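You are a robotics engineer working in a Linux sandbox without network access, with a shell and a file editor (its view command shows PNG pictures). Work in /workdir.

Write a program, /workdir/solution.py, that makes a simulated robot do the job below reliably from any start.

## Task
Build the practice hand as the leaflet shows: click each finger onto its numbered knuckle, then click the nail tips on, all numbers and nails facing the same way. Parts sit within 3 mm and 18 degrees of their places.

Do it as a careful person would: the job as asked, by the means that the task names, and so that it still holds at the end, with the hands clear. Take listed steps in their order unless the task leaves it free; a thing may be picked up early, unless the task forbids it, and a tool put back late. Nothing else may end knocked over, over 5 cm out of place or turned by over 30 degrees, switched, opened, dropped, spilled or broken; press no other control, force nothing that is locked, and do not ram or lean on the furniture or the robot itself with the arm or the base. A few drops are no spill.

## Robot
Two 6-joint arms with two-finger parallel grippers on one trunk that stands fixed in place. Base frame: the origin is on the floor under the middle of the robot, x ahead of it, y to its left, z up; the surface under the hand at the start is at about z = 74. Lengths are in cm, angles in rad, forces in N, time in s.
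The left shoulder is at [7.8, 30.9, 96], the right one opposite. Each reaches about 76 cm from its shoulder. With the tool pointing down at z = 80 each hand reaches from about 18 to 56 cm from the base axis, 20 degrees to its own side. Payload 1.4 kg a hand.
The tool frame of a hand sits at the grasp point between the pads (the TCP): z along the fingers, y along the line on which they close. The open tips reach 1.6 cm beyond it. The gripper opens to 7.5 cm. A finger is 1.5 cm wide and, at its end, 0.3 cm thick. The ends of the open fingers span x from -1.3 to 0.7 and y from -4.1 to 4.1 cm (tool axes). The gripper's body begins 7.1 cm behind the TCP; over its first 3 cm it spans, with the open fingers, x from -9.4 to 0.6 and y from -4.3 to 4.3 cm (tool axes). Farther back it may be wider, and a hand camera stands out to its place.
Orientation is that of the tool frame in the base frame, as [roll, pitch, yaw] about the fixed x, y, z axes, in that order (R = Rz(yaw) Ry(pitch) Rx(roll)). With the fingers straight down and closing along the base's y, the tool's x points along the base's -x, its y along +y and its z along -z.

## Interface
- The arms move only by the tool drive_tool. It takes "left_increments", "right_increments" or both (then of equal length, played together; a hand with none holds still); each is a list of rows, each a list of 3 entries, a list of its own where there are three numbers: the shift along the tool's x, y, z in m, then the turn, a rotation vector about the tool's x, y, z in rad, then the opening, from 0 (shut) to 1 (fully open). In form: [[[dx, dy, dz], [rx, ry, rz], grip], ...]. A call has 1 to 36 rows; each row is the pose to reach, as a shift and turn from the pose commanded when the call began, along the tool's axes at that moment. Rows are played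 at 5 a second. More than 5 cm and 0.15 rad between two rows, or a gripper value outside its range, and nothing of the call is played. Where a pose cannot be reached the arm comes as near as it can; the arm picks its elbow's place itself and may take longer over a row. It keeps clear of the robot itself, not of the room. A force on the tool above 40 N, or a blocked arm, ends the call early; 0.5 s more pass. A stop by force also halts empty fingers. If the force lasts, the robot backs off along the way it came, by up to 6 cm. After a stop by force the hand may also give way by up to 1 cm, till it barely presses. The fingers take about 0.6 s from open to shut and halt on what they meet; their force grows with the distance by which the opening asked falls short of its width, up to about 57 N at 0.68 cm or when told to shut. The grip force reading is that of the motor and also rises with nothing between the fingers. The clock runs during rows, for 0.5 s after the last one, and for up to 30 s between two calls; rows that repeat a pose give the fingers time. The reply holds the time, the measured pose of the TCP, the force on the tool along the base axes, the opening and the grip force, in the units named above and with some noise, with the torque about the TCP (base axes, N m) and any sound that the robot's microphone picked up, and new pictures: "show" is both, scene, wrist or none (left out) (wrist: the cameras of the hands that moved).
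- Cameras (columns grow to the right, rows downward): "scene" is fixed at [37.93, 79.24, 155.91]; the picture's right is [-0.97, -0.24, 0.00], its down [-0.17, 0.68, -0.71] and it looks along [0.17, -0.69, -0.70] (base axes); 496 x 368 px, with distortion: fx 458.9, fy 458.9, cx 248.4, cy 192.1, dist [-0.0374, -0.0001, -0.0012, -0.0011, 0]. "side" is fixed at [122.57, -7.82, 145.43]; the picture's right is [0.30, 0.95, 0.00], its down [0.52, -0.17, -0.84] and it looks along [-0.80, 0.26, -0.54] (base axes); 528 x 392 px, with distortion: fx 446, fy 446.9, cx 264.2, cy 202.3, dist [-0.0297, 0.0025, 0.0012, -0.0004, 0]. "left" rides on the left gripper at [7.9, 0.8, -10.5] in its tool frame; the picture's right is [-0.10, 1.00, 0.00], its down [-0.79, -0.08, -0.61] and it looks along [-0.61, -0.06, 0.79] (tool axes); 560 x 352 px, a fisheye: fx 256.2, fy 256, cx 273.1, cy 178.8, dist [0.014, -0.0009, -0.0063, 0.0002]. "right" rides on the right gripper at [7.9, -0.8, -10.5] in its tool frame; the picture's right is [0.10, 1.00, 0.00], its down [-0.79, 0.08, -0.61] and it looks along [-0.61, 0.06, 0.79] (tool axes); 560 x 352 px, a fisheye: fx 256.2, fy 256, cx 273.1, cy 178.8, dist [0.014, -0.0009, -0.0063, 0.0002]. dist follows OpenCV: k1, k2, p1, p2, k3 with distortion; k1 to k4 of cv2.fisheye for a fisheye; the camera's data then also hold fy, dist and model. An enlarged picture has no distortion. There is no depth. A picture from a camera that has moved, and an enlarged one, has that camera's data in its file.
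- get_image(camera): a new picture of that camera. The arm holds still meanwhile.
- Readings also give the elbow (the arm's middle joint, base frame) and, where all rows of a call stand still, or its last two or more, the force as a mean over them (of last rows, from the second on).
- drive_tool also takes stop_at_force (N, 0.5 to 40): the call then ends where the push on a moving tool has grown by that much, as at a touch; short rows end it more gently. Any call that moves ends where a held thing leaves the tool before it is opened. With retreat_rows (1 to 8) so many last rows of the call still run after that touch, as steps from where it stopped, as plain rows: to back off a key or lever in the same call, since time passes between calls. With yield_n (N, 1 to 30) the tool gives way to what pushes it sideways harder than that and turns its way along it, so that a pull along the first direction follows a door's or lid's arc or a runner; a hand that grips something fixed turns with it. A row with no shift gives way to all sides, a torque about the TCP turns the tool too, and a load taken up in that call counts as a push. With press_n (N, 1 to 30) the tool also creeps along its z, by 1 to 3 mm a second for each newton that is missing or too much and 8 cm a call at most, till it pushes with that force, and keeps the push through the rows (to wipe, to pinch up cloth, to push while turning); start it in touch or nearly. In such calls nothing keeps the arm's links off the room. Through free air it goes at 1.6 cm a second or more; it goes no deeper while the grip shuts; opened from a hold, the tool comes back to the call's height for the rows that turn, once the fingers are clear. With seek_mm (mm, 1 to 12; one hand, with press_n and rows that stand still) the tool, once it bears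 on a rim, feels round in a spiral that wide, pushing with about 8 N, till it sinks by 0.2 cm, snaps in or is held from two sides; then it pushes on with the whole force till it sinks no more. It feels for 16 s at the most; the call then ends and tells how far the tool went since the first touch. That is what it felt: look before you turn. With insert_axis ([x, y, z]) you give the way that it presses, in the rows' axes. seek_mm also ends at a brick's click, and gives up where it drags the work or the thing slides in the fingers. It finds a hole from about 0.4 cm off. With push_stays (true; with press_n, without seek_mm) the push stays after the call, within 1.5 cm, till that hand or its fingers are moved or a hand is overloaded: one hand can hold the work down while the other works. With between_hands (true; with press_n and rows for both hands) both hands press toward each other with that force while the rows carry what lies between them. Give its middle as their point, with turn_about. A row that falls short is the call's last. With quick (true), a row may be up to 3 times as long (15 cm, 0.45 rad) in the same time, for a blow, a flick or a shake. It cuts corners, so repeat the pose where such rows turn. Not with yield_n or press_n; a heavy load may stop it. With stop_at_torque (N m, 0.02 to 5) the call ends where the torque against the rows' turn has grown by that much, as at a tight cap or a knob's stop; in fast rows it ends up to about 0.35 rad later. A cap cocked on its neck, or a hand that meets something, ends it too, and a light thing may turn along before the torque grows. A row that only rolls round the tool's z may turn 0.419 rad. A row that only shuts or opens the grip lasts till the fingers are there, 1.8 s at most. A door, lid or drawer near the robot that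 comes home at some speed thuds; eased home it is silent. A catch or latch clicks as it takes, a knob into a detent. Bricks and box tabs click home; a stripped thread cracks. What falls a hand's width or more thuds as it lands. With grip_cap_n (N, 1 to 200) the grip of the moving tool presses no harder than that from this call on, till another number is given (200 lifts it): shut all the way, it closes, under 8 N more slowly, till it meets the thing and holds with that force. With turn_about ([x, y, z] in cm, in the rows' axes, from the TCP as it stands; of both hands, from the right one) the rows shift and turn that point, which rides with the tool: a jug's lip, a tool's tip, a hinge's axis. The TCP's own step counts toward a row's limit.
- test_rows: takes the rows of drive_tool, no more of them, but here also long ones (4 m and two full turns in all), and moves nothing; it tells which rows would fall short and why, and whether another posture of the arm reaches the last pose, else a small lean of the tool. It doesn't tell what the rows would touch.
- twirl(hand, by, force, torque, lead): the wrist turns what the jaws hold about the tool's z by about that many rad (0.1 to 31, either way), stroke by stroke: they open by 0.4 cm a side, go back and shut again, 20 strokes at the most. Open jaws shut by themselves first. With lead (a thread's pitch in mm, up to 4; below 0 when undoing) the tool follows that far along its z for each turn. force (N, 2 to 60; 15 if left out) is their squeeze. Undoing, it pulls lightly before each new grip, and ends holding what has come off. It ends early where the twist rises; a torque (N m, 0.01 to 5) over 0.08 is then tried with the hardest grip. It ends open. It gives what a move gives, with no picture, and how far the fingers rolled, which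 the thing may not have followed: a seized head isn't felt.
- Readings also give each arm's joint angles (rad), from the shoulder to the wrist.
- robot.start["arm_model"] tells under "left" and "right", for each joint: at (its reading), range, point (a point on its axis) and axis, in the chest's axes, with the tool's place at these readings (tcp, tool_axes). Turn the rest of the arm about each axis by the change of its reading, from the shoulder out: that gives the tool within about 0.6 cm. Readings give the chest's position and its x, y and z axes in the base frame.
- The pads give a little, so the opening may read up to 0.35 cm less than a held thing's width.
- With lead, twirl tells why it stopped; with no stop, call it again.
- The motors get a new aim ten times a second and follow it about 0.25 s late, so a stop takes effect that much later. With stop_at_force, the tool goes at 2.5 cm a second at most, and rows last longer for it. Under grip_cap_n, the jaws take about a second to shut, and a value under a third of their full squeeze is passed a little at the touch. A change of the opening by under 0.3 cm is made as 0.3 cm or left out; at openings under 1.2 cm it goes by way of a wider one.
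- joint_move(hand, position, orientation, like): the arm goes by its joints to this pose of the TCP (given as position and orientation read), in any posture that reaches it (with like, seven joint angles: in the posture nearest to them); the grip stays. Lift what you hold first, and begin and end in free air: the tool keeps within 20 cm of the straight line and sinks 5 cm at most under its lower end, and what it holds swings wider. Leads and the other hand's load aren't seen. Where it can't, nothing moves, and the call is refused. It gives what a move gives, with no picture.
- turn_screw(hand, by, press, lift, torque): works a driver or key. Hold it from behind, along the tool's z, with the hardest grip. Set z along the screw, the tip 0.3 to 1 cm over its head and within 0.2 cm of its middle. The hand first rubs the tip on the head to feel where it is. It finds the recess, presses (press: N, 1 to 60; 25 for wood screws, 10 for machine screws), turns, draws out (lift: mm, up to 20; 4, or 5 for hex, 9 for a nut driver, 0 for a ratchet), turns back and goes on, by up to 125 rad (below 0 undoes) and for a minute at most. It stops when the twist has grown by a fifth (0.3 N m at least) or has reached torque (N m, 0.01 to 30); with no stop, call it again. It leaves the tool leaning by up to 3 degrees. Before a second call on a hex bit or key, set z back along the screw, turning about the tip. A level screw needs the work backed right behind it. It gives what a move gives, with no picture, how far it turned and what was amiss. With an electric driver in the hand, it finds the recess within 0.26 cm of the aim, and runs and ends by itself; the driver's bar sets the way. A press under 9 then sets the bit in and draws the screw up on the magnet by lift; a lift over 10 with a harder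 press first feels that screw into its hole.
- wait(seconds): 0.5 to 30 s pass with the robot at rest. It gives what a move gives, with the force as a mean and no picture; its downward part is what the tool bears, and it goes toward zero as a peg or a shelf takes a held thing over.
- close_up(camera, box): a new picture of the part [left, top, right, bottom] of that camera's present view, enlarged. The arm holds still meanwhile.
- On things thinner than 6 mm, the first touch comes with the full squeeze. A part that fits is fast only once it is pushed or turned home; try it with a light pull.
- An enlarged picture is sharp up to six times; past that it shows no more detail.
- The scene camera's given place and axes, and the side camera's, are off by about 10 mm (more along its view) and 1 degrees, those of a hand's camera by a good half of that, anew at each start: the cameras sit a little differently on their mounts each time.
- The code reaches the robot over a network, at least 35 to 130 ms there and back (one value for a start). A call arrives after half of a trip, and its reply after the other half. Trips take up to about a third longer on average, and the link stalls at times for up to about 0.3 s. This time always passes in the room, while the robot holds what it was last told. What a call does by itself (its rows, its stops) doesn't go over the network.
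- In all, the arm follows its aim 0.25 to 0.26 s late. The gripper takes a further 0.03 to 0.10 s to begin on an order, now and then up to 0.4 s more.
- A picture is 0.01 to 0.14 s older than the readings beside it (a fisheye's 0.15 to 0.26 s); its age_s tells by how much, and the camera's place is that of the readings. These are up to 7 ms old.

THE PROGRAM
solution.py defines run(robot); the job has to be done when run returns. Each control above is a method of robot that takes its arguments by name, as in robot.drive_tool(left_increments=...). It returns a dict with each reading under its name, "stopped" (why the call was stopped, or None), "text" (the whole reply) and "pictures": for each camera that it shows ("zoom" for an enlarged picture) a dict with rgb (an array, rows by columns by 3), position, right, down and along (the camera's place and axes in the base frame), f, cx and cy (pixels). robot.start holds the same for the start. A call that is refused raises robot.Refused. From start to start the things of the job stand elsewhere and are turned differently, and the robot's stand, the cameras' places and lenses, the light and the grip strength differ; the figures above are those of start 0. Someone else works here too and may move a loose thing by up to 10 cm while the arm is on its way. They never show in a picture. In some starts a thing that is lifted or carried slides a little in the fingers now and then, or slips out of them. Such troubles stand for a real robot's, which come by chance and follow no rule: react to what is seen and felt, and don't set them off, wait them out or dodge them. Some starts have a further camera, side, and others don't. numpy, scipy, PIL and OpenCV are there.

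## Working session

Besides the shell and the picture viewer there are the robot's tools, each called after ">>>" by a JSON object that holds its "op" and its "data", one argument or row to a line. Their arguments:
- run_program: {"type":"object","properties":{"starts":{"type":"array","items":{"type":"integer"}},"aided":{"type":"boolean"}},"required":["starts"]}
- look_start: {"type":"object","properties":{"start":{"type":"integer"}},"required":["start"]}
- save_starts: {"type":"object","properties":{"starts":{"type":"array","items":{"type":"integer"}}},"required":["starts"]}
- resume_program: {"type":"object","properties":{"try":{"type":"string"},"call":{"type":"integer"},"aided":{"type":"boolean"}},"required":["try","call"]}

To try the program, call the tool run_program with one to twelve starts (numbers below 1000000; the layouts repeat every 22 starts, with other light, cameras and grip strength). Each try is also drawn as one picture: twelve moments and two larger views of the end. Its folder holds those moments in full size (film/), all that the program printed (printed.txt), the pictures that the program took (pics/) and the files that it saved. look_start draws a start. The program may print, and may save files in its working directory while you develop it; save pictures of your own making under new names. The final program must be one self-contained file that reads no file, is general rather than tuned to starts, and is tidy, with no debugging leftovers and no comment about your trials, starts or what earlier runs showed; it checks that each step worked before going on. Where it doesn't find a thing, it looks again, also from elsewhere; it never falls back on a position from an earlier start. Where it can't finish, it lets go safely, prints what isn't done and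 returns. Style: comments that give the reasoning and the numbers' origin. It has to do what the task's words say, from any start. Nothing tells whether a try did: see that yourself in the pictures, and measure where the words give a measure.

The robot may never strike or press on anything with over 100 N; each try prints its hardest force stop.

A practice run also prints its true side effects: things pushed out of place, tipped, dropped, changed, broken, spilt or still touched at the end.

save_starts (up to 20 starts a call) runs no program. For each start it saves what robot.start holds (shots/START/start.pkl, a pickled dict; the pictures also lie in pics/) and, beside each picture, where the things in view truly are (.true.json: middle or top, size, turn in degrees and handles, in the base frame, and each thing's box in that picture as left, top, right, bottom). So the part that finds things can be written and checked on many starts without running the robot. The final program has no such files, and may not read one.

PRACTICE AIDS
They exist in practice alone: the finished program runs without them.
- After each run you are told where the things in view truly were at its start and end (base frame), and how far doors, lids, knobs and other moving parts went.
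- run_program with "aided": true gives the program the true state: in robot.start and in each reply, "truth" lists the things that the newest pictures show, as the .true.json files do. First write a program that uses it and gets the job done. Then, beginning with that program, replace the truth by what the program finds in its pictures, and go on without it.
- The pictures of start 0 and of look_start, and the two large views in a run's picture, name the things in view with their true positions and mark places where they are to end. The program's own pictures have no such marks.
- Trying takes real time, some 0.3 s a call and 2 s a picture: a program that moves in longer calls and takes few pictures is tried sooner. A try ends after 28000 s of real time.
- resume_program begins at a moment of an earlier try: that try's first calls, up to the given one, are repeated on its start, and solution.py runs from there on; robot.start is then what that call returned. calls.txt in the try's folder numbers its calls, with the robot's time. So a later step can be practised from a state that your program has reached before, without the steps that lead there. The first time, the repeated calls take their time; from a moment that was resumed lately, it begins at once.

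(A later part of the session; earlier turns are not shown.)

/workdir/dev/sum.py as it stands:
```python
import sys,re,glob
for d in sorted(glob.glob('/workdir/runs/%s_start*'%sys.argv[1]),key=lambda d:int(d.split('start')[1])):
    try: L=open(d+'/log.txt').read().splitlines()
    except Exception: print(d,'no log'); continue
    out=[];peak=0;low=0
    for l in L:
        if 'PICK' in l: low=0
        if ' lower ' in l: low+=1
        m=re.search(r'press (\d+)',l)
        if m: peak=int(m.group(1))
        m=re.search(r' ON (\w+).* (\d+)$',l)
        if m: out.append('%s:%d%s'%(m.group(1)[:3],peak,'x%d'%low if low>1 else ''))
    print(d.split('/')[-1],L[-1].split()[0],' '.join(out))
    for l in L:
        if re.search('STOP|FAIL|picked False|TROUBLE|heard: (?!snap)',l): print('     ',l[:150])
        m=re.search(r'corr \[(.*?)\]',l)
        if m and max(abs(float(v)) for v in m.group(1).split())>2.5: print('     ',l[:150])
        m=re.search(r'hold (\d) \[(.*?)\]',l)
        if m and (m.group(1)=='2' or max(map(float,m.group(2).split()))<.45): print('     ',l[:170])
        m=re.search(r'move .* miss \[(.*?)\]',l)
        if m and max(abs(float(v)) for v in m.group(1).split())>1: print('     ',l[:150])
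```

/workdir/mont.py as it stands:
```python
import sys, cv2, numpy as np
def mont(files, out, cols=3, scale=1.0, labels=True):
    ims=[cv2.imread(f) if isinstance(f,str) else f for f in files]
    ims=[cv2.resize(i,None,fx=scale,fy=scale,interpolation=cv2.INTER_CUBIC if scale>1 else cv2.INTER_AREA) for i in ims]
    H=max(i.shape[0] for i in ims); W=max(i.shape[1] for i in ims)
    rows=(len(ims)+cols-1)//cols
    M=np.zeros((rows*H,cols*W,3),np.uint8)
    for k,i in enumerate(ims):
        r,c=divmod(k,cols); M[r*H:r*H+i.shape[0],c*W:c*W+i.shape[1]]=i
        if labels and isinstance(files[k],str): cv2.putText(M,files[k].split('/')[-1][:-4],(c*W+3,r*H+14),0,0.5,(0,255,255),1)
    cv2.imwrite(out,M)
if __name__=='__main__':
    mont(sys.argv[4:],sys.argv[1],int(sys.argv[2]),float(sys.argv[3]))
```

>>> {"op": "run_program", "data": {
  "starts": [159,181,141,142,143,144,145,146,147,148,150,151]
}}

```text
start 159: the program ran to its end; ended at 536 s after 330 calls; force stops 0; side effects: none; picture: runs/029_start159/film.png
truly, at the start (base frame, cm): practice hand stand middle [56.1, 27.3, 82.5], turned -93.0 degrees; practice thumb middle [50.8, 47.3, 78.4], turned -93.0 degrees; red nail tip middle [54.3, 4.6, 78.0], turned -93.0 degrees; practice index finger middle [50.4, 40.3, 79.1], turned -93.0 degrees; blue nail tip middle [49.2, 15.3, 78.0], turned -93.0 degrees; practice middle finger middle [56.5, 50.5, 79.6], turned -93.0 degrees; yellow nail tip middle [48.5, 1.3, 78.0], turned -93.0 degrees; practice ring finger middle [51.1, 54.3, 79.3], turned -93.0 degrees; green nail tip middle [48.9, 8.3, 78.0], turned -93.0 degrees; practice little finger middle [56.2, 43.5, 78.6], turned -93.0 degrees; purple nail tip middle [54.6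, 11.6, 78.0], turned -93.0 degrees; nail peg block middle [51.7, 8.2, 75.8], turned -93.0 degrees; scrap tray middle [53.5, -17.5, 75.2], turned -90.0 degrees; practice hand board middle [61.1, 27.8, 74.4], turned -93.0 degrees; finger peg block middle [53.5, 47.1, 76.0], turned -93.0 degrees
truly, at the end (base frame, cm): practice hand stand middle [56.1, 27.3, 82.5], turned -93.0 degrees; practice thumb middle [55.9, 21.6, 86.4], turned -97.0 degrees; red nail tip middle [55.8, 21.6, 89.7], turned -93.0 degrees; practice index finger middle [56.0, 24.8, 91.6], turned -92.0 degrees; blue nail tip middle [56.0, 24.8, 95.6], turned -94.0 degrees; practice middle finger middle [56.1, 26.9, 92.5], turned -89.0 degrees; yellow nail tip middle [56.1, 26.9, 97.0], turned -94.0 degrees; practice ring finger middle [56.2, 29.0, 92.0], turned -88.0 degrees; green nail tip middle [56.2, 29.1, 96.2], turned -94.0 degrees; practice little finger middle [56.3, 31.1, 90.4], turned -92.0 degrees; purple nail tip middle [56.3, 31.2, 93.9], turned -94.0 degrees; finger peg block middle [53.5, 47.0, 76.0], turned -93.0 degrees

start 181: the program ran to its end; ended at 486 s after 292 calls; force stops 0; side effects: none; picture: runs/029_start181/film.png
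truly, at the start (base frame, cm): practice hand stand middle [56.1, 27.3, 82.5], turned -93.0 degrees; practice thumb middle [50.8, 47.3, 78.4], turned -93.0 degrees; red nail tip middle [54.3, 4.6, 78.0], turned -93.0 degrees; practice index finger middle [50.4, 40.3, 79.1], turned -93.0 degrees; blue nail tip middle [49.2, 15.3, 78.0], turned -93.0 degrees; practice middle finger middle [56.5, 50.5, 79.6], turned -93.0 degrees; yellow nail tip middle [48.5, 1.3, 78.0], turned -93.0 degrees; practice ring finger middle [51.1, 54.3, 79.3], turned -93.0 degrees; green nail tip middle [48.9, 8.3, 78.0], turned -93.0 degrees; practice little finger middle [56.2, 43.5, 78.6], turned -93.0 degrees; purple nail tip middle [54.6, 11.6, 78.0], turned -93.0 degrees; nail peg block middle [51.7, 8.2, 75.8], turned -93.0 degrees; scrap tray middle [53.5, -17.5, 75.2], turned -90.0 degrees; finger peg block middle [53.5, 47.1, 76.0], turned -93.0 degrees
truly, at the end (base frame, cm): practice hand stand middle [56.1, 27.2, 82.5], turned -93.0 degrees; practice thumb middle [55.9, 21.6, 86.4], turned -93.0 degrees; red nail tip middle [55.8, 21.6, 89.7], turned -93.0 degrees; practice index finger middle [56.0, 24.7, 91.6], turned -90.0 degrees; blue nail tip middle [56.0, 24.8, 95.6], turned -92.0 degrees; practice middle finger middle [56.1, 26.9, 92.5], turned -92.0 degrees; yellow nail tip middle [56.1, 26.9, 97.0], turned -94.0 degrees; practice ring finger middle [56.2, 29.0, 92.0], turned -92.0 degrees; green nail tip middle [56.2, 29.0, 96.2], turned -90.0 degrees; practice little finger middle [56.3, 31.1, 90.4], turned -88.0 degrees; purple nail tip middle [56.3, 31.2, 93.9], turned -93.0 degrees; finger peg block middle [53.5, 47.0, 76.0], turned -93.0 degrees

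start 141: the program ran to its end; ended at 476 s after 269 calls; force stops 0; side effects: none; picture: runs/029_start141/film.png
truly, at the start (base frame, cm): practice hand stand middle [52.0, 8.8, 82.5], turned -88.0 degrees; practice thumb middle [45.0, 28.3, 78.4], turned -88.0 degrees; red nail tip middle [52.0, -14.0, 78.0], turned -88.0 degrees; practice index finger middle [45.3, 21.3, 79.1], turned -88.0 degrees; blue nail tip middle [46.1, -3.7, 78.0], turned -88.0 degrees; practice middle finger middle [50.5, 32.0, 79.6], turned -88.0 degrees; yellow nail tip middle [46.5, -17.7, 78.0], turned -88.0 degrees; practice ring finger middle [44.8, 35.3, 79.3], turned -88.0 degrees; green nail tip middle [46.3, -10.7, 78.0], turned -88.0 degrees; practice little finger middle [50.8, 25.0, 78.6], turned -88.0 degrees; purple nail tip middle [51.8, -7.0, 78.0], turned -88.0 degrees; nail peg block middle [49.1, -10.6, 75.8], turned -88.0 degrees; finger peg block middle [47.8, 28.4, 76.0], turned -88.0 degrees; scrap tray middle [48.5, -32.5, 75.2], turned -90.0 degrees
truly, at the end (base frame, cm): practice hand stand middle [52.0, 8.8, 82.5], turned -88.0 degrees; practice thumb middle [52.2, 3.1, 86.4], turned -87.0 degrees; red nail tip middle [52.1, 3.1, 89.7], turned -88.0 degrees; practice index finger middle [52.1, 6.3, 91.6], turned -89.0 degrees; blue nail tip middle [52.1, 6.3, 95.6], turned -87.0 degrees; practice middle finger middle [52.0, 8.4, 92.5], turned -87.0 degrees; yellow nail tip middle [52.0, 8.5, 97.0], turned -88.0 degrees; practice ring finger middle [52.0, 10.6, 92.0], turned -89.0 degrees; green nail tip middle [52.0, 10.6, 96.2], turned -88.0 degrees; practice little finger middle [51.9, 12.7, 90.4], turned -87.0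 degrees; purple nail tip middle [51.9, 12.7, 93.9], turned -87.0 degrees; finger peg block middle [47.8, 28.4, 76.0], turned -88.0 degrees; scrap tray middle [48.5, -32.5, 75.2], turned -90.0 degrees

start 142: the program ran to its end; ended at 473 s after 274 calls; force stops 0; side effects: none; picture: runs/029_start142/film.png
truly, at the start (base frame, cm): practice hand stand middle [51.4, 18.8, 82.5], turned -87.0 degrees; practice thumb middle [44.2, 38.3, 78.4], turned -87.0 degrees; red nail tip middle [51.7, -3.9, 78.0], turned -87.0 degrees; practice index finger middle [44.5, 31.3, 79.1], turned -87.0 degrees; blue nail tip middle [45.6, 6.3, 78.0], turned -87.0 degrees; practice middle finger middle [49.6, 42.0, 79.6], turned -87.0 degrees; yellow nail tip middle [46.3, -7.7, 78.0], turned -87.0 degrees; practice ring finger middle [43.9, 45.3, 79.3], turned -87.0 degrees; green nail tip middle [45.9, -0.7, 78.0], turned -87.0 degrees; practice little finger middle [50.0, 35.0, 78.6], turned -87.0 degrees; purple nail tip middle [51.4, 3.1, 78.0], turned -87.0 degrees; nail peg block middle [48.8, -0.5, 75.8], turned -87.0 degrees; scrap tray middle [48.5, -22.5, 75.2], turned -90.0 degrees; finger peg block middle [47.0, 38.4, 76.0], turned -87.0 degrees; practice hand board middle [56.4, 19.8, 74.4], turned -87.0 degrees
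truly, at the end (base frame, cm): practice hand stand middle [51.4, 18.8, 82.5], turned -87.0 degrees; practice thumb middle [51.7, 13.2, 86.4], turned -87.0 degrees; red nail tip middle [51.6, 13.2, 89.7], turned -91.0 degrees; practice index finger middle [51.5, 16.3, 91.6], turned -84.0 degrees; blue nail tip middle [51.5, 16.4, 95.7], turned -87.0 degrees; practice middle finger middle [51.4, 18.5, 92.5], turned -87.0 degrees; yellow nail tip middle [51.4, 18.5, 97.0], turned -88.0 degrees; practice ring finger middle [51.3, 20.6, 92.0], turned -88.0 degrees; green nail tip middle [51.3, 20.6, 96.2], turned -88.0 degrees; practice little finger middle [51.2, 22.7, 90.4], turned -87.0 degrees; purple nail tip middle [51.2, 22.7, 93.9], turned -87.0 degrees; finger peg block middle [46.9, 38.4, 76.0], turned -87.0 degrees; scrap tray middle [48.5, -22.5, 75.2], turned -90.0 degrees

start 143: the program ran to its end; ended at 467 s after 276 calls; force stops 0; side effects: none; picture: runs/029_start143/film.png
truly, at the start (base frame, cm): practice hand stand middle [52.0, 16.4, 82.5], turned -91.0 degrees; practice thumb middle [46.1, 36.3, 78.4], turned -91.0 degrees; red nail tip middle [50.8, -6.3, 78.0], turned -91.0 degrees; practice index finger middle [46.0, 29.3, 79.1], turned -91.0 degrees; blue nail tip middle [45.4, 4.3, 78.0], turned -91.0 degrees; practice middle finger middle [51.8, 39.7, 79.6], turned -91.0 degrees; yellow nail tip middle [45.2, -9.7, 78.0], turned -91.0 degrees; practice ring finger middle [46.3, 43.3, 79.3], turned -91.0 degrees; green nail tip middle [45.3, -2.7, 78.0], turned -91.0 degrees; practice little finger middle [51.7, 32.7, 78.6], turned -91.0 degrees; purple nail tip middle [51.0, 0.7, 78.0], turned -91.0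 degrees; nail peg block middle [48.2, -2.8, 75.8], turned -91.0 degrees; finger peg block middle [48.9, 36.2, 76.0], turned -91.0 degrees; scrap tray middle [48.5, -27.5, 75.2], turned -90.0 degrees
truly, at the end (base frame, cm): practice hand stand middle [52.1, 16.4, 82.5], turned -91.0 degrees; practice thumb middle [52.0, 10.8, 86.4], turned -91.0 degrees; red nail tip middle [51.9, 10.7, 89.7], turned -90.0 degrees; practice index finger middle [52.0, 13.9, 91.6], turned -91.0 degrees; blue nail tip middle [52.0, 13.9, 95.6], turned -91.0 degrees; practice middle finger middle [52.1, 16.0, 92.5], turned -90.0 degrees; yellow nail tip middle [52.1, 16.1, 97.0], turned -92.0 degrees; practice ring finger middle [52.1, 18.2, 92.0], turned -92.0 degrees; green nail tip middle [52.1, 18.2, 96.2], turned -91.0 degrees; practice little finger middle [52.1, 20.3, 90.4], turned -90.0 degrees; purple nail tip middle [52.1, 20.3, 93.9], turned -89.0 degrees; finger peg block middle [48.9, 36.2, 76.0], turned -91.0 degrees; scrap tray middle [48.5, -27.5, 75.2], turned -90.0 degrees

start 144: the program ran to its end; ended at 483 s after 293 calls; force stops 0; side effects: none; picture: runs/029_start144/film.png
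truly, at the start (base frame, cm): practice hand stand middle [47.3, 8.2, 82.5], turned -89.0 degrees; practice thumb middle [40.8, 27.9, 78.4], turned -89.0 degrees; red nail tip middle [46.7, -14.6, 78.0], turned -89.0 degrees; practice index finger middle [40.9, 20.9, 79.1], turned -89.0 degrees; blue nail tip middle [41.0, -4.1, 78.0], turned -89.0 degrees; practice middle finger middle [46.4, 31.4, 79.6], turned -89.0 degrees; yellow nail tip middle [41.1, -18.1, 78.0], turned -89.0 degrees; practice ring finger middle [40.7, 34.9, 79.3], turned -89.0 degrees; green nail tip middle [41.1, -11.1, 78.0], turned -89.0 degrees; practice little finger middle [46.4, 24.4, 78.6], turned -89.0 degrees; purple nail tip middle [46.7, -7.6, 78.0], turned -89.0 degrees; nail peg block middle [43.9, -11.1, 75.8], turned -89.0 degrees; finger peg block middle [43.6, 27.9, 76.0], turned -89.0 degrees; scrap tray middle [43.5, -32.5, 75.2], turned -90.0 degrees; practice hand board middle [52.3, 9.0, 74.4], turned -89.0 degrees
truly, at the end (base frame, cm): practice hand stand middle [47.3, 8.2, 82.5], turned -90.0 degrees; practice thumb middle [47.3, 2.5, 86.4], turned -89.0 degrees; red nail tip middle [47.3, 2.5, 89.7], turned -90.0 degrees; practice index finger middle [47.3, 5.7, 91.6], turned -90.0 degrees; blue nail tip middle [47.3, 5.7, 95.6], turned -89.0 degrees; practice middle finger middle [47.3, 7.8, 92.5], turned -88.0 degrees; yellow nail tip middle [47.3, 7.8, 97.0], turned -89.0 degrees; practice ring finger middle [47.3, 10.0, 92.0], turned -90.0 degrees; green nail tip middle [47.3, 10.0, 96.2], turned -88.0 degrees; practice little finger middle [47.3, 12.1, 90.4], turned -88.0 degrees; purple nail tip middle [47.2, 12.1, 93.9], turned -89.0 degrees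; scrap tray middle [43.5, -32.5, 75.2], turned -90.0 degrees; finger peg block middle [43.6, 27.9, 76.0], turned -89.0 degrees

start 145: the program ran to its end; ended at 496 s after 293 calls; force stops 0; side effects: none; picture: runs/029_start145/film.png
truly, at the start (base frame, cm): practice hand stand middle [51.7, 17.2, 82.5], turned -89.0 degrees; practice thumb middle [45.2, 36.9, 78.4], turned -89.0 degrees; red nail tip middle [51.2, -5.6, 78.0], turned -89.0 degrees; practice index finger middle [45.3, 29.9, 79.1], turned -89.0 degrees; blue nail tip middle [45.5, 4.9, 78.0], turned -89.0 degrees; practice middle finger middle [50.8, 40.4, 79.6], turned -89.0 degrees; yellow nail tip middle [45.6, -9.1, 78.0], turned -89.0 degrees; practice ring finger middle [45.2, 43.9, 79.3], turned -89.0 degrees; green nail tip middle [45.6, -2.1, 78.0], turned -89.0 degrees; practice little finger middle [50.9, 33.4, 78.6], turned -89.0 degrees; purple nail tip middle [51.1, 1.4, 78.0], turned -89.0 degrees; nail peg block middle [48.4, -2.1, 75.8], turned -89.0 degrees; finger peg block middle [48.0, 36.9, 76.0], turned -89.0 degrees; scrap tray middle [48.5, -22.5, 75.2], turned -90.0 degrees
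truly, at the end (base frame, cm): practice hand stand middle [51.8, 17.2, 82.5], turned -89.0 degrees; practice thumb middle [51.8, 11.5, 86.4], turned -89.0 degrees; red nail tip middle [51.8, 11.5, 89.8], turned -88.0 degrees; practice index finger middle [51.8, 14.7, 91.6], turned -86.0 degrees; blue nail tip middle [51.8, 14.7, 95.6], turned -86.0 degrees; practice middle finger middle [51.8, 16.8, 92.5], turned -89.0 degrees; yellow nail tip middle [51.7, 16.8, 97.0], turned -90.0 degrees; practice ring finger middle [51.7, 19.0, 92.0], turned -89.0 degrees; green nail tip middle [51.7, 19.0, 96.2], turned -89.0 degrees; practice little finger middle [51.7, 21.1, 90.4], turned -88.0 degrees; purple nail tip middle [51.7, 21.1, 93.9], turned -89.0 degrees; finger peg block middle [48.0, 36.9, 76.0], turned -90.0 degrees; scrap tray middle [48.5, -22.5, 75.2], turned -90.0 degrees

start 146: the program ran to its end; ended at 493 s after 293 calls; force stops 0; side effects: none; picture: runs/029_start146/film.png
truly, at the start (base frame, cm): practice hand stand middle [47.0, 11.1, 82.5], turned -92.0 degrees; practice thumb middle [41.3, 31.0, 78.4], turned -92.0 degrees; red nail tip middle [45.5, -11.7, 78.0], turned -92.0 degrees; practice index finger middle [41.1, 24.0, 79.1], turned -92.0 degrees; blue nail tip middle [40.2, -1.0, 78.0], turned -92.0 degrees; practice middle finger middle [47.1, 34.3, 79.6], turned -92.0 degrees; yellow nail tip middle [39.8, -15.0, 78.0], turned -92.0 degrees; practice ring finger middle [41.6, 38.0, 79.3], turned -92.0 degrees; green nail tip middle [40.0, -8.0, 78.0], turned -92.0 degrees; practice little finger middle [46.8, 27.3, 78.6], turned -92.0 degrees; purple nail tip middle [45.7, -4.7, 78.0], turned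 -92.0 degrees; nail peg block middle [42.9, -8.1, 75.8], turned -92.0 degrees; finger peg block middle [44.1, 30.9, 76.0], turned -92.0 degrees; scrap tray middle [43.5, -32.5, 75.2], turned -90.0 degrees
truly, at the end (base frame, cm): practice hand stand middle [47.0, 11.1, 82.5], turned -92.0 degrees; practice thumb middle [46.8, 5.4, 86.4], turned -92.0 degrees; red nail tip middle [46.7, 5.4, 89.7], turned -93.0 degrees; practice index finger middle [46.9, 8.6, 91.6], turned -89.0 degrees; blue nail tip middle [46.9, 8.5, 95.6], turned -92.0 degrees; practice middle finger middle [47.0, 10.7, 92.5], turned -93.0 degrees; yellow nail tip middle [47.0, 10.7, 97.0], turned -93.0 degrees; practice ring finger middle [47.1, 12.9, 92.0], turned -93.0 degrees; green nail tip middle [47.0, 12.9, 96.2], turned -92.0 degrees; practice little finger middle [47.1, 15.0, 90.4], turned -91.0 degrees; purple nail tip middle [47.1, 15.0, 93.9], turned -91.0 degrees; finger peg block middle [44.1, 30.9, 76.0], turned -92.0 degrees; scrap tray middle [43.5, -32.5, 75.2], turned -90.0 degrees

start 147: the program ran to its end; ended at 475 s after 275 calls; force stops 0; side effects: none; picture: runs/029_start147/film.png
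truly, at the start (base frame, cm): practice hand stand middle [46.4, 11.2, 82.5], turned -91.0 degrees; practice thumb middle [40.4, 31.0, 78.4], turned -91.0 degrees; red nail tip middle [45.3, -11.6, 78.0], turned -91.0 degrees; practice index finger middle [40.3, 24.0, 79.1], turned -91.0 degrees; blue nail tip middle [39.9, -1.0, 78.0], turned -91.0 degrees; practice middle finger middle [46.0, 34.4, 79.6], turned -91.0 degrees; yellow nail tip middle [39.7, -15.0, 78.0], turned -91.0 degrees; practice ring finger middle [40.5, 38.0, 79.3], turned -91.0 degrees; green nail tip middle [39.8, -8.0, 78.0], turned -91.0 degrees; practice little finger middle [45.9, 27.4, 78.6], turned -91.0 degrees; purple nail tip middle [45.4, -4.6, 78.0], turned -91.0 degrees; finger peg block middle [43.2, 30.9, 76.0], turned -91.0 degrees; scrap tray middle [43.5, -32.5, 75.2], turned -90.0 degrees
truly, at the end (base frame, cm): practice hand stand middle [46.4, 11.1, 82.5], turned -91.0 degrees; practice thumb middle [46.3, 5.5, 86.4], turned -91.0 degrees; red nail tip middle [46.3, 5.5, 89.7], turned -91.0 degrees; practice index finger middle [46.4, 8.6, 91.6], turned -87.0 degrees; blue nail tip middle [46.3, 8.6, 95.6], turned -91.0 degrees; practice middle finger middle [46.4, 10.8, 92.5], turned -91.0 degrees; yellow nail tip middle [46.4, 10.8, 97.0], turned -96.0 degrees; practice ring finger middle [46.5, 12.9, 92.0], turned -92.0 degrees; green nail tip middle [46.5, 13.0, 96.2], turned -90.0 degrees; practice little finger middle [46.5, 15.0, 90.4], turned -90.0 degrees; purple nail tip middle [46.5, 15.0, 93.9], turned -90.0 degrees; finger peg block middle [43.2, 31.0, 76.0], turned -91.0 degrees; scrap tray middle [43.5, -32.5, 75.2], turned -90.0 degrees

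start 148: the program ran to its end; ended at 504 s after 279 calls; force stops 0; side effects: none; picture: runs/029_start148/film.png
truly, at the start (base frame, cm): practice hand stand middle [51.8, 19.2, 82.5], turned -89.0 degrees; practice thumb middle [45.0, 38.8, 78.4], turned -89.0 degrees; red nail tip middle [51.6, -3.6, 78.0], turned -89.0 degrees; practice index finger middle [45.1, 31.8, 79.1], turned -89.0 degrees; blue nail tip middle [45.7, 6.8, 78.0], turned -89.0 degrees; practice middle finger middle [50.5, 42.4, 79.6], turned -89.0 degrees; yellow nail tip middle [46.0, -7.2, 78.0], turned -89.0 degrees; practice ring finger middle [44.8, 45.8, 79.3], turned -89.0 degrees; green nail tip middle [45.9, -0.2, 78.0], turned -89.0 degrees; practice little finger middle [50.7, 35.4, 78.6], turned -89.0 degrees; purple nail tip middle [51.4, 3.4, 78.0], turned -89.0 degrees; nail peg block middle [48.7, -0.1, 75.8], turned -89.0 degrees; finger peg block middle [47.8, 38.9, 76.0], turned -89.0 degrees; scrap tray middle [48.5, -22.5, 75.2], turned -90.0 degrees
truly, at the end (base frame, cm): practice hand stand middle [51.8, 19.2, 82.5], turned -88.0 degrees; practice thumb middle [52.0, 13.5, 86.4], turned -90.0 degrees; red nail tip middle [51.9, 13.5, 89.7], turned -87.0 degrees; practice index finger middle [51.9, 16.7, 91.6], turned -89.0 degrees; blue nail tip middle [51.8, 16.7, 95.6], turned -90.0 degrees; practice middle finger middle [51.8, 18.8, 92.5], turned -91.0 degrees; yellow nail tip middle [51.8, 18.9, 97.0], turned -88.0 degrees; practice ring finger middle [51.8, 21.0, 92.0], turned -90.0 degrees; green nail tip middle [51.7, 21.0, 96.3], turned -88.0 degrees; practice little finger middle [51.7, 23.1, 90.4], turned -87.0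 degrees; purple nail tip middle [51.6, 23.1, 93.9], turned -88.0 degrees; finger peg block middle [47.7, 38.8, 76.0], turned -88.0 degrees; scrap tray middle [48.5, -22.5, 75.2], turned -90.0 degrees

start 150: the program ran to its end; ended at 468 s after 276 calls; force stops 0; side effects: none; picture: runs/029_start150/film.png
truly, at the start (base frame, cm): practice hand stand middle [51.9, 12.0, 82.5], turned -90.0 degrees; practice thumb middle [45.5, 31.8, 78.4], turned -90.0 degrees; red nail tip middle [51.2, -10.7, 78.0], turned -90.0 degrees; practice index finger middle [45.6, 24.8, 79.1], turned -90.0 degrees; blue nail tip middle [45.6, -0.2, 78.0], turned -90.0 degrees; practice middle finger middle [51.1, 35.3, 79.6], turned -90.0 degrees; yellow nail tip middle [45.6, -14.2, 78.0], turned -90.0 degrees; practice ring finger middle [45.5, 38.8, 79.3], turned -90.0 degrees; green nail tip middle [45.6, -7.2, 78.0], turned -90.0 degrees; practice little finger middle [51.1, 28.3, 78.6], turned -90.0 degrees; purple nail tip middle [51.2, -3.7, 78.0], turned -90.0 degrees; finger peg block middle [48.3, 31.8, 76.0], turned -90.0 degrees; scrap tray middle [48.5, -27.5, 75.2], turned -90.0 degrees
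truly, at the end (base frame, cm): practice hand stand middle [51.9, 12.0, 82.5], turned -90.0 degrees; practice thumb middle [51.9, 6.4, 86.4], turned -89.0 degrees; red nail tip middle [51.9, 6.4, 89.7], turned -90.0 degrees; practice index finger middle [51.9, 9.5, 91.6], turned -89.0 degrees; blue nail tip middle [51.9, 9.5, 95.6], turned -89.0 degrees; practice middle finger middle [51.9, 11.7, 92.5], turned -90.0 degrees; yellow nail tip middle [51.9, 11.7, 97.0], turned -90.0 degrees; practice ring finger middle [51.9, 13.8, 92.0], turned -90.0 degrees; green nail tip middle [51.9, 13.8, 96.2], turned -90.0 degrees; practice little finger middle [51.9, 15.9, 90.4], turned -86.0 degrees; purple nail tip middle [51.9, 15.9, 93.9], turned -90.0 degrees; finger peg block middle [48.2, 31.7, 76.0], turned -90.0 degrees; scrap tray middle [48.5, -27.5, 75.2], turned -90.0 degrees

start 151: the program ran to its end; ended at 452 s after 248 calls; force stops 0; side effects: none; picture: runs/029_start151/film.png
truly, at the start (base frame, cm): practice hand stand middle [47.0, 13.3, 82.5], turned -92.0 degrees; practice thumb middle [41.3, 33.2, 78.4], turned -92.0 degrees; red nail tip middle [45.6, -9.4, 78.0], turned -92.0 degrees; practice index finger middle [41.1, 26.2, 79.1], turned -92.0 degrees; blue nail tip middle [40.3, 1.3, 78.0], turned -92.0 degrees; practice middle finger middle [47.0, 36.6, 79.6], turned -92.0 degrees; yellow nail tip middle [39.9, -12.7, 78.0], turned -92.0 degrees; practice ring finger middle [41.5, 40.2, 79.3], turned -92.0 degrees; green nail tip middle [40.1, -5.7, 78.0], turned -92.0 degrees; practice little finger middle [46.8, 29.6, 78.6], turned -92.0 degrees; purple nail tip middle [45.8, -2.4, 78.0], turned -92.0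 degrees; nail peg block middle [43.0, -5.8, 75.8], turned -92.0 degrees; scrap tray middle [43.5, -27.5, 75.2], turned -90.0 degrees; finger peg block middle [44.1, 33.2, 76.0], turned -92.0 degrees; practice hand board middle [52.1, 13.9, 74.4], turned -92.0 degrees
truly, at the end (base frame, cm): practice hand stand middle [47.1, 13.3, 82.5], turned -92.0 degrees; practice thumb middle [46.9, 7.7, 86.4], turned -91.0 degrees; red nail tip middle [46.8, 7.7, 89.7], turned -91.0 degrees; practice index finger middle [47.0, 10.8, 91.6], turned -91.0 degrees; blue nail tip middle [46.9, 10.8, 95.6], turned -92.0 degrees; practice middle finger middle [47.0, 13.0, 92.5], turned -90.0 degrees; yellow nail tip middle [45.5, -13.3, 77.0], turned 136.0 degrees; practice ring finger middle [47.1, 15.1, 92.0], turned -92.0 degrees; green nail tip middle [40.1, -5.8, 78.0], turned -92.0 degrees; practice little finger middle [47.2, 17.2, 90.4], turned -90.0 degrees; purple nail tip middle [47.2, 17.2, 93.9], turned -91.0 degrees; finger peg block middle [44.0, 33.1, 76.0], turned -92.0 degrees; scrap tray middle [43.5, -27.5, 75.2], turned -90.0 degrees
Stopped: the nail block was not found
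Not put on: yellow nail tip, green nail tip
```

```bash
cd /workdir && python3 dev/sum.py 029; grep -n "PICK yellow" runs/029_start151/log.txt; sed -n '/PICK purple/,$p' runs/029_start151/log.txt | cut -c1-190; ls runs/029_start151 | tail -22 | tr '\n' ' '
```

```text
029_start141 475.9 thu:27 ind:22 lit:22 mid:16 rin:27 red:22 blu:22 pur:22 yel:22 gre:16
029_start142 472.8 thu:16 ind:22 lit:16 mid:22 rin:22 red:22x2 blu:22 pur:22 yel:22 gre:22
       249.3  380  15      hold 2 [0.77 0.86] [0.1  0.15 0.04] [0.8 0.6] loose [0.1  0.15 0.04] BASE [0.22 0.02 1.24] [ 0.7  1.2 -0.7] red n 1.51
029_start143 467.2 thu:16 ind:16 lit:22 mid:22 rin:22 red:22 blu:22 pur:13 yel:13 gre:22
029_start144 482.6 thu:16 ind:22 lit:22 mid:22 rin:16 red:22 blu:22 pur:22 yel:13 gre:22
029_start145 495.6 thu:22 ind:27 lit:22 mid:22 rin:22 red:9 blu:22 pur:22 yel:27 gre:22
       293.9  428  18      hold 2 [0.52 0.83] [-0.06 -0.04  0.09] [1.9 3.4] loose [-0.06 -0.04  0.09] BASE [-3.19 -0.19  1.75] [1.8 3.8 1.2] blue  1.58
029_start146 492.6 thu:27 ind:22 lit:27 mid:27 rin:16 red:27 blu:22 pur:22 yel:13 gre:27
       456.5  738  24      hold 2 [0.63 0.74] [ 0.04 -0.1   0.03] [0.2 2.5] loose [ 0.04 -0.1   0.03] BASE [-3.3  -0.24  1.74] [-0.   2.5 -0.3] green 1.6
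029_start147 474.9 thu:22 ind:22 lit:22 mid:22 rin:22 red:22 blu:22 pur:27 yel:22 gre:27
029_start148 503.8 thu:22 ind:16 lit:16 mid:22 rin:27 red:13 blu:27 pur:13 yel:22 gre:16
        13.7   10   1 locate FAIL 0 [0.52 0.51 0.48 0.45 0.42] [0. 0. 0.] 74.8
        16.9   13   2 locate FAIL 0 [0.5  0.5  0.49 0.42 0.38] [0. 0. 0.] 74.8
029_start150 468.0 thu:22 ind:16 lit:22 mid:22 rin:16 red:27 blu:16 pur:22 yel:22 gre:27
029_start151 451.6 thu:22 ind:22 lit:16 mid:22 rin:16 red:22 blu:16 pur:13
       360.0  558  20 #209  look 2 w q 0.50 corr [0. 0. 0.] FAIL
       367.9  565  21 locate FAIL 2 [0.72 0.67 0.55 0.5  0.19] [44.5  -6.8  -0.05] 74.47969127546273
       377.3  575  23 #216  look 2 w q 0.54 corr [0. 0. 0.] FAIL
       399.1  593  24 closed FAIL left 0.53 
       403.8  600  25 closed FAIL left 0.53 
       410.0  605  25 #233  look 2 w q 0.53 corr [0. 0. 0.] FAIL
       424.2  616  26 #238  look 2 w q 0.53 corr [0. 0. 0.] FAIL
       431.9  623  28 locate FAIL 2 [0.73 0.67 0.56 0.34 0.23] [44.53 -7.04 -0.04] 74.47276198582156
       435.9  627  29 locate FAIL 2 [0.71 0.59 0.21 0.17 0.  ] [44.53 -7.04 -0.04] 74.47276198582156
       441.6  634  30 locate FAIL 2 [0.67 0.54 0.53 0.33 0.27] [44.53 -7.04 -0.04] 74.47276198582156
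       446.1  638  31 locate FAIL 2 [0.67 0.53 0.22 0.19 0.13] [44.53 -7.04 -0.04] 74.47276198582156
029_start159 535.9 thu:22 ind:22 lit:22 mid:27 rin:27 red:22 blu:13 pur:22 yel:22 gre:22
       245.4  333  13      hold 2 [0.43 0.61] [-0.01  0.08  0.25] [0.7 0.3] loose [-0.01  0.08  0.25] BASE [-2.86  0.33  2.94] [ 0.9 -0.1  0.1] ring  1.58
       351.1  503  18      hold 2 [0.67 0.8 ] [ 0.01 -0.1   0.  ] [-2.5  1. ] loose [ 0.01 -0.1   0.  ] BASE [-0.03  0.04  1.7 ] [-2.1  0.3 -1.3] blue  1.55
029_start181 485.8 thu:16 ind:16 lit:22 mid:22 rin:22 red:16 blu:22 pur:22 yel:22 gre:22
245: 354.8  554  20 PICK yellow nail tip
 299.4  472  18 PICK purple nail tip
 301.3  473  18 #179   move right 1 to [ 44.39   8.88 103.  ] miss [-0.05 -0.01 -0.12] [-0.1  0.1  0. ] sag [ 0 -2 -3  1 -2  0]
 307.4  476  18 #180   move right 1 to [ 26. -48. 103.] miss [ 0.24  0.08 -0.06] [-0.4  0.1 -0.4] sag [ 0 -5 -1  1 -2  0]
 314.2  481  18 #181   move left 5 to [46.67 -2.33 82.61] miss [0.3  0.35 0.16] [-0.5  0.  -0.3] sag [ 0  0 -6 -1 -1  2]
 314.2  482  18 #182  look 2 w q 0.76 corr [-0.64  0.02  0.01] 
 316.7  483  18 #183   move left 2 to [46.84 -2.47 77.79] miss [-0.08  0.12 -0.04] [-0.2  0.1 -0.2] sag [ 0  0 -8 -1 -1  2]
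 316.7  484  18 #184  look 2  q 0.67 corr [0.01 0.14 0.01] 
 320.5  486  18    trim True 3 [-0.06  0.25 -0.03] -> [ 0.03 -0.03  0.07] [[-5.0, 3.0], [-18.0, 14.0], [-3.0, 15.0]]
 320.5  487  18 #188  look 2  q 0.68 corr [0.03 0.05 0.03] 
 320.5  487  18    trim True 0 [0.06 0.01 0.09] -> [0.06 0.01 0.09] [[-5.0, 3.0], [-18.0, 14.0], [-3.0, 15.0]]
 322.9  493  18 #190  look 2  q 0.61 corr [-0.01  0.04 -0.03] 
 322.9  493  18 closed True left 1.58 [ 0.1  -0.03  0.17]
 325.6  497  18 #191   move left 1 to [46.98 -2.55 79.94] miss [-0.04  0.02 -0.04] [ 0.1  0.3 -0.1] sag [ 0  0 -8 -4 -1  2]
 330.2  504  19 #192   move left 5 to [45.87 17.1  95.54] miss [-0.14  0.07 -0.23] [ 0.1  0.1 -0.3] sag [  0   0 -12  -3  -1   2]
 330.2  505  19 #193  look 0 w q 0.62 corr [0.37 0.24 0.14] 
 330.2  507  19 #194  look 0 e q 0.71 corr [ 0.15 -0.21 -0.09] 
 330.2  507  19      hold 0 [0.56 0.6 ] [0.09 0.06 0.11] [-0.5  0.9] loose [0.08 0.05 0.11] BASE [-2.54  0.14  1.72] [-0.9  1.2  0.3] purpl 1.58
 333.1  513  19 #195   move left 2 to [48.62 17.   95.23] miss [ 0.06  0.18 -0.03] [-0.1 -0.  -0.1] sag [  0   0 -12  -3  -1   2]
 333.1  514  19 #196  look 0 e q 0.69 corr [-0.08 -0.28 -0.07] 
 333.1  514  19      hold 0 [0.62 0.64] [0.08 0.05 0.1 ] [-0.6  1.1] loose [0.02 0.15 0.15] BASE [-0.04 -0.1   1.49] [-0.2  0.4 -0.2] purpl 1.58
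 337.2  522  19    trim True 3 [-0.05 -0.1   0.69] -> [ 0.04 -0.06  0.66] [[-5.0, 3.0], [-18.0, 17.0], [-3.0, 18.0]]
 337.2  522  19 lined True [ 0. -0.] [ 0.05 -0.06  1.46]
 338.8  525  19 #200    lower 1.36 base [ 0.01 -0.19  0.69] [-4.8, 0.1, 1.9]
 341.8  532  19 #201    press 6.0 base [ 0.01 -0.19  0.61] [0.9, 0.5, 6.3]
 344.8  539  20 #202    press 9.0 base [ 0.02 -0.19  0.52] [-2.0, -0.4, 5.0]
 348.0  546  20 #203 heard: snap
 348.0  546  20 #203    press 13.0 base [-0.01 -0.14  0.1 ] [-4.0, 0.3, 2.6]
 348.0  546  20 ON purple nail tip 12
 354.8  553  20 #206   move left 2 to [44.67 16.95 97.87] miss [0.25 0.23 0.2 ] [-0.4 -0.4  0. ] sag [  0   0 -12  -2  -1   2]
 354.8  554  20 #207  look 0 e q 0.69 corr [ 0.03  0.11 -0.01] 
 354.8  554  20 shown purple nail tip 0.79 [-0.03 -0.02  0.04] [-1.8  2.9  1.5]
 354.8  554  20 PICK yellow nail tip
 360.0  557  20 #208   move left 5 to [ 40.95 -12.76  82.58] miss [ 0.18 -0.25  0.21] [-0.  -0.7 -0.1] sag [  0   0 -10   1  -1   2]
 360.0  558  20 #209  look 2 w q 0.50 corr [0. 0. 0.] FAIL
 363.4  560  20 #210   move left 1 to [ 41.13 -13.01 103.  ] miss [-0.05  0.03  0.18] [ 0.  -0.1  0. ] sag [  0   0 -10   1  -1   2]
 367.9  563  20 #211   move left 1 to [ 36.  15. 103.] miss [-0.24 -0.07  0.04] [0.2 0.2 0.2] sag [  0   2 -11   1   0   2]
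 367.9  565  21 locate FAIL 2 [0.72 0.67 0.55 0.5  0.19] [44.5  -6.8  -0.05] 74.47969127546273
 371.8  568  21 #213   move left 1 to [ 34.  -2. 103.] miss [ 0.17  0.15 -0.01] [ 0.1  0.2 -0.5] sag [  0   2 -10   1   1   2]
 371.8  570  23 LOCATED 2 [0.7  0.57 0.4  0.23 0.19] [44.36 -7.14 -0.03] 74.48434265828847
 377.3  573  23 #215   move left 5 to [ 40.91 -13.16  82.58] miss [-0.18 -0.11 -0.03] [-0.   0.2  0. ] sag [  0   2 -10   0   0   2]
 377.3  575  23 #216  look 2 w q 0.54 corr [0. 0. 0.] FAIL
 380.6  576  23 #217   move left 1 to [ 40.73 -13.27 103.  ] miss [ 0.04  0.01 -0.07] [-0.1  0.1 -0.1] sag [  0   2 -10   0   0   2]
 385.0  579  23 #218   move left 1 to [ 36.  15. 103.] miss [-0.09  0.07  0.01] [-0.  -0.  -0.2] sag [  0   3 -12   0   0   2]
 385.0  581  24 LOCATED 2 [0.72 0.65 0.56 0.48 0.23] [44.38 -7.01 -0.04] 74.4858174432644
 391.6  584  24 #220   move left 5 to [ 40.89 -13.    82.59] miss [ 0.34  0.31 -0.15] [-0.4 -0.  -0.4] sag [  0   3 -13   2   0   2]
 391.6  585  24 #221  look 2 w q 0.57 corr [-0.35 -0.07 -0.11] 
 394.3  588  24 #222   move left 2 to [ 41.08 -12.85  77.78] miss [-0.08  0.07 -0.09] [ 0.1  0.2 -0.1] sag [  0   3 -13   2   0   2]
 394.3  589  24 #223  look 2  q 0.62 corr [-0.03  0.03 -0.03] 
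 396.9  590  24    trim True 2 [-0.11  0.1  -0.12] -> [-0.08 -0.   -0.01] [[-5.0, 3.0], [-18.0, 17.0], [-3.0, 18.0]]
 399.1  593  24 closed FAIL left 0.53 
 401.3  596  25 #228  look 2  q 0.63 corr [0.04 0.01 0.01] 
 401.3  596  25    trim True 0 [-0.03  0.    0.01] -> [-0.03  0.    0.01] [[-5.0, 3.0], [-18.0, 17.0], [-3.0, 18.0]]
 403.8  600  25 closed FAIL left 0.53 
 407.8  603  25 #231   move left 1 to [ 41.19 -12.99  82.59] miss [ 0.01  0.03 -0.16] [-0.   0.2 -0.1] sag [  0   2 -13   2   0   2]
 410.0  604  25 #232   move left 5 to [ 41.21 -12.97  82.57] miss [-0.04  0.05 -0.19] [-0.   0.3 -0.1] sag [  0   2 -13   2   0   2]
 410.0  605  25 #233  look 2 w q 0.53 corr [0. 0. 0.] FAIL
 413.2  607  25 #234   move left 1 to [ 41.17 -12.92 103.  ] miss [-0.08  0.07 -0.16] [0.1 0.2 0. ] sag [  0   2 -15   2   0   2]
 417.7  609  25 #235   move left 1 to [ 36.  15. 103.] miss [-0.16 -0.1   0.12] [ 0.1 -0.   0.3] sag [  0   3 -15   2   0   2]
 417.7  611  26 LOCATED 2 [0.72 0.65 0.56 0.33 0.21] [44.53 -7.04 -0.04] 74.47276198582156
 424.2  615  26 #237   move left 5 to [ 41.05 -13.03  82.57] miss [0.43 0.16 0.11] [-0.3 -0.1 -0.2] sag [  0   3 -12   1   0   2]
 424.2  616  26 #238  look 2 w q 0.53 corr [0. 0. 0.] FAIL
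 427.5  618  26 #239   move left 1 to [ 41.48 -12.88 103.  ] miss [-0.06  0.05 -0.2 ] [ 0.1  0.4 -0. ] sag [  0   3 -12   0   0   2]
 431.9  621  26 #240   move left 1 to [ 36.  15. 103.] miss [-0.13 -0.13 -0.02] [0.  0.2 0.2] sag [  0   3 -12   0   0   2]
 431.9  623  28 locate FAIL 2 [0.73 0.67 0.56 0.34 0.23] [44.53 -7.04 -0.04] 74.47276198582156
 435.9  625  28 #242   move left 1 to [ 34.  -2. 103.] miss [ 0.03  0.22 -0.21] [-0.   0.5 -0.4] sag [  0   3 -16   0   1   2]
 435.9  627  29 locate FAIL 2 [0.71 0.59 0.21 0.17 0.  ] [44.53 -7.04 -0.04] 74.47276198582156
 441.6  631  29 #244   move left 1 to [ 36.  38. 103.] miss [ 0.2  -0.06 -0.15] [-0.2  0.3  0.1] sag [  0  -1 -15   0   0   1]
 441.6  634  30 locate FAIL 2 [0.67 0.54 0.53 0.33 0.27] [44.53 -7.04 -0.04] 74.47276198582156
 446.1  636  30 #246   move left 1 to [ 42.  15. 103.] miss [ 0.21  0.04 -0.01] [ 0.1 -0.1 -0. ] sag [  0  -2 -15   1   0   2]
 446.1  638  31 locate FAIL 2 [0.67 0.53 0.22 0.19 0.13] [44.53 -7.04 -0.04] 74.47276198582156
 451.6  642  31 #248   move left 1 to [ 26.  48. 103.] miss [ 0.13 -0.08  0.04] [0.3 0.3 0.1] sag [  0  -6 -10  -3   0   2]
v158_look.jpg v160_look.jpg v162_look.jpg v165_look.jpg v166_hold.jpg v168_hold.jpg v178_look.jpg v182_look.jpg v184_look.jpg v188_look.jpg v190_look.jpg v193_look.jpg v194_hold.jpg v196_hold.jpg v207_look.jpg v209_look.jpg v216_look.jpg v221_look.jpg v223_look.jpg v228_look.jpg v233_look.jpg v238_look.jpg 
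```

View /workdir/runs/029_start151/film.png

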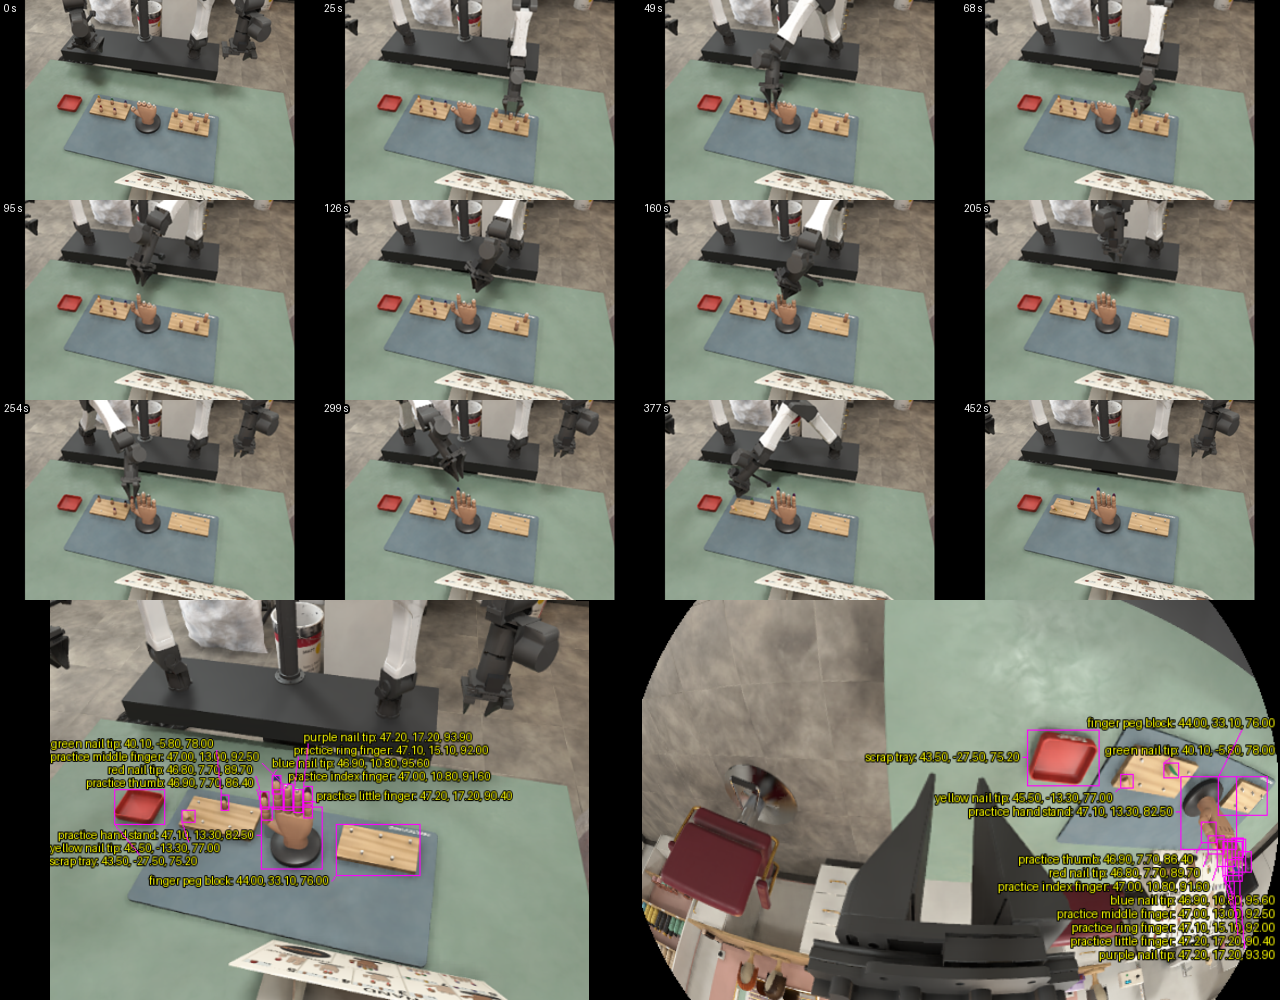

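```bash
cd /workdir && grep -n "look 2\|PICK\|closed\|move right\|LOCATED" runs/029_start151/log.txt | sed -n '/PICK red/,/PICK yellow/p' | cut -c1-170; cd runs/029_start151; python3 ../../mont.py ../../pics/a.png 3 1 v158_look.jpg v160_look.jpg v165_look.jpg v182_look.jpg v184_look.jpg v190_look.jpg v209_look.jpg v221_look.jpg v223_look.jpg
```

```text
151: 198.3  288  12 PICK red nail tip
154: 204.9  295  14 LOCATED 2 [0.77 0.49 0.44 0.37 0.32] [44.4  -7.03 -0.03] 74.53749812210603
155: 204.9  296  14 #129  look 2 e q 0.78 corr [-0.08 -0.08  0.01] 
158: 216.6  302  14 #131   move right 5 to [ 46.29 -10.73  82.64] miss [ 0.09 -0.23  0.02] [0.2 0.1 0.3] sag [ 0 -1 -7  4 -1  0]
159: 216.6  304  14 #132  look 2 w q 0.79 corr [ 1.08 -1.    0.36] 
160: 219.3  305  14 #133   move right 2 to [ 46.16 -10.44  77.87] miss [0.03 0.05 0.  ] [-0.2  0.1  0. ] sag [ 0 -1 -6  3  0  0]
161: 219.3  306  14 #134  look 2  q 0.73 corr [ 0.   -0.12  0.02] 
163: 221.6  310  14 #136  look 2  q 0.72 corr [ 0.   -0.01  0.01] 
164: 221.6  310  14 closed True right 1.49 [ 0.04 -0.07  0.03]
165: 224.2  314  14 #137   move right 1 to [ 46.3  -10.41  79.87] miss [0.19 0.11 0.19] [-0.  -0.1  0.1] sag [ 0 -1 -3  0  0  0]
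166: 228.2  321  14 #138   move right 5 to [45.01  6.53 91.27] miss [-0.15  0.07  0.05] [-0.1  0.2 -0.1] sag [ 0 -1 -2 -4  0  0]
170: 231.4  331  15 #141   move right 2 to [47.95  6.48 91.04] miss [-0.22  0.25  0.17] [-0.3 -0.1 -0.2] sag [ 0 -1 -2 -4  0  0]
183: 259.7  394  16 #155   move right 2 to [44.04  6.51 93.72] miss [ 0.12  0.05 -0.03] [ 0.  -0.1  0.1] sag [ 0 -2 -2 -4  0  0]
186: 259.7  395  16 PICK blue nail tip
187: 264.3  398  16 #157   move right 5 to [41.25 -0.38 82.62] miss [-0.07  0.35  0.07] [-0.  -0.4 -0.3] sag [ 0 -2 -2  0 -1  0]
188: 264.3  399  16 #158  look 2 w q 0.77 corr [-0.21 -0.26  0.04] 
189: 266.8  401  16 #159   move right 2 to [41.2  -0.36 77.81] miss [-0.19 -0.05 -0.15] [-0.   0.2  0.1] sag [ 0 -2 -3  0 -1  0]
190: 266.8  402  16 #160  look 2  q 0.72 corr [ 0.09 -0.06 -0.04] 
192: 269.1  406  16 #162  look 2  q 0.76 corr [ 0.01 -0.02  0.01] 
193: 269.1  406  16 closed True right 1.58 [-0.08 -0.11 -0.15]
194: 271.5  410  16 #163   move right 1 to [41.1  -0.45 79.67] miss [-0.03  0.    0.01] [-0.1  0.1  0. ] sag [ 0 -2 -3 -1 -1  0]
195: 275.1  415  16 #164   move right 5 to [45.27  8.79 96.97] miss [ 0.23 -0.11  0.11] [ 0.2 -0.1  0.3] sag [ 0 -2 -2 -1 -1  0]
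199: 278.0  425  17 #167   move right 2 to [48.26  8.66 96.74] miss [-0.27  0.25  0.04] [-0.   0.  -0.1] sag [ 0 -2 -2 -1 -3  0]
211: 299.4  470  17 #177   move right 2 to [44.37  8.8  99.61] miss [ 0.17 -0.06 -0.06] [-0.1 -0.2  0. ] sag [ 0 -2 -2  1 -2  0]
214: 299.4  472  18 PICK purple nail tip
215: 301.3  473  18 #179   move right 1 to [ 44.39   8.88 103.  ] miss [-0.05 -0.01 -0.12] [-0.1  0.1  0. ] sag [ 0 -2 -3  1 -2  0]
216: 307.4  476  18 #180   move right 1 to [ 26. -48. 103.] miss [ 0.24  0.08 -0.06] [-0.4  0.1 -0.4] sag [ 0 -5 -1  1 -2  0]
218: 314.2  482  18 #182  look 2 w q 0.76 corr [-0.64  0.02  0.01] 
220: 316.7  484  18 #184  look 2  q 0.67 corr [0.01 0.14 0.01] 
222: 320.5  487  18 #188  look 2  q 0.68 corr [0.03 0.05 0.03] 
224: 322.9  493  18 #190  look 2  q 0.61 corr [-0.01  0.04 -0.03] 
225: 322.9  493  18 closed True left 1.58 [ 0.1  -0.03  0.17]
245: 354.8  554  20 PICK yellow nail tip
```

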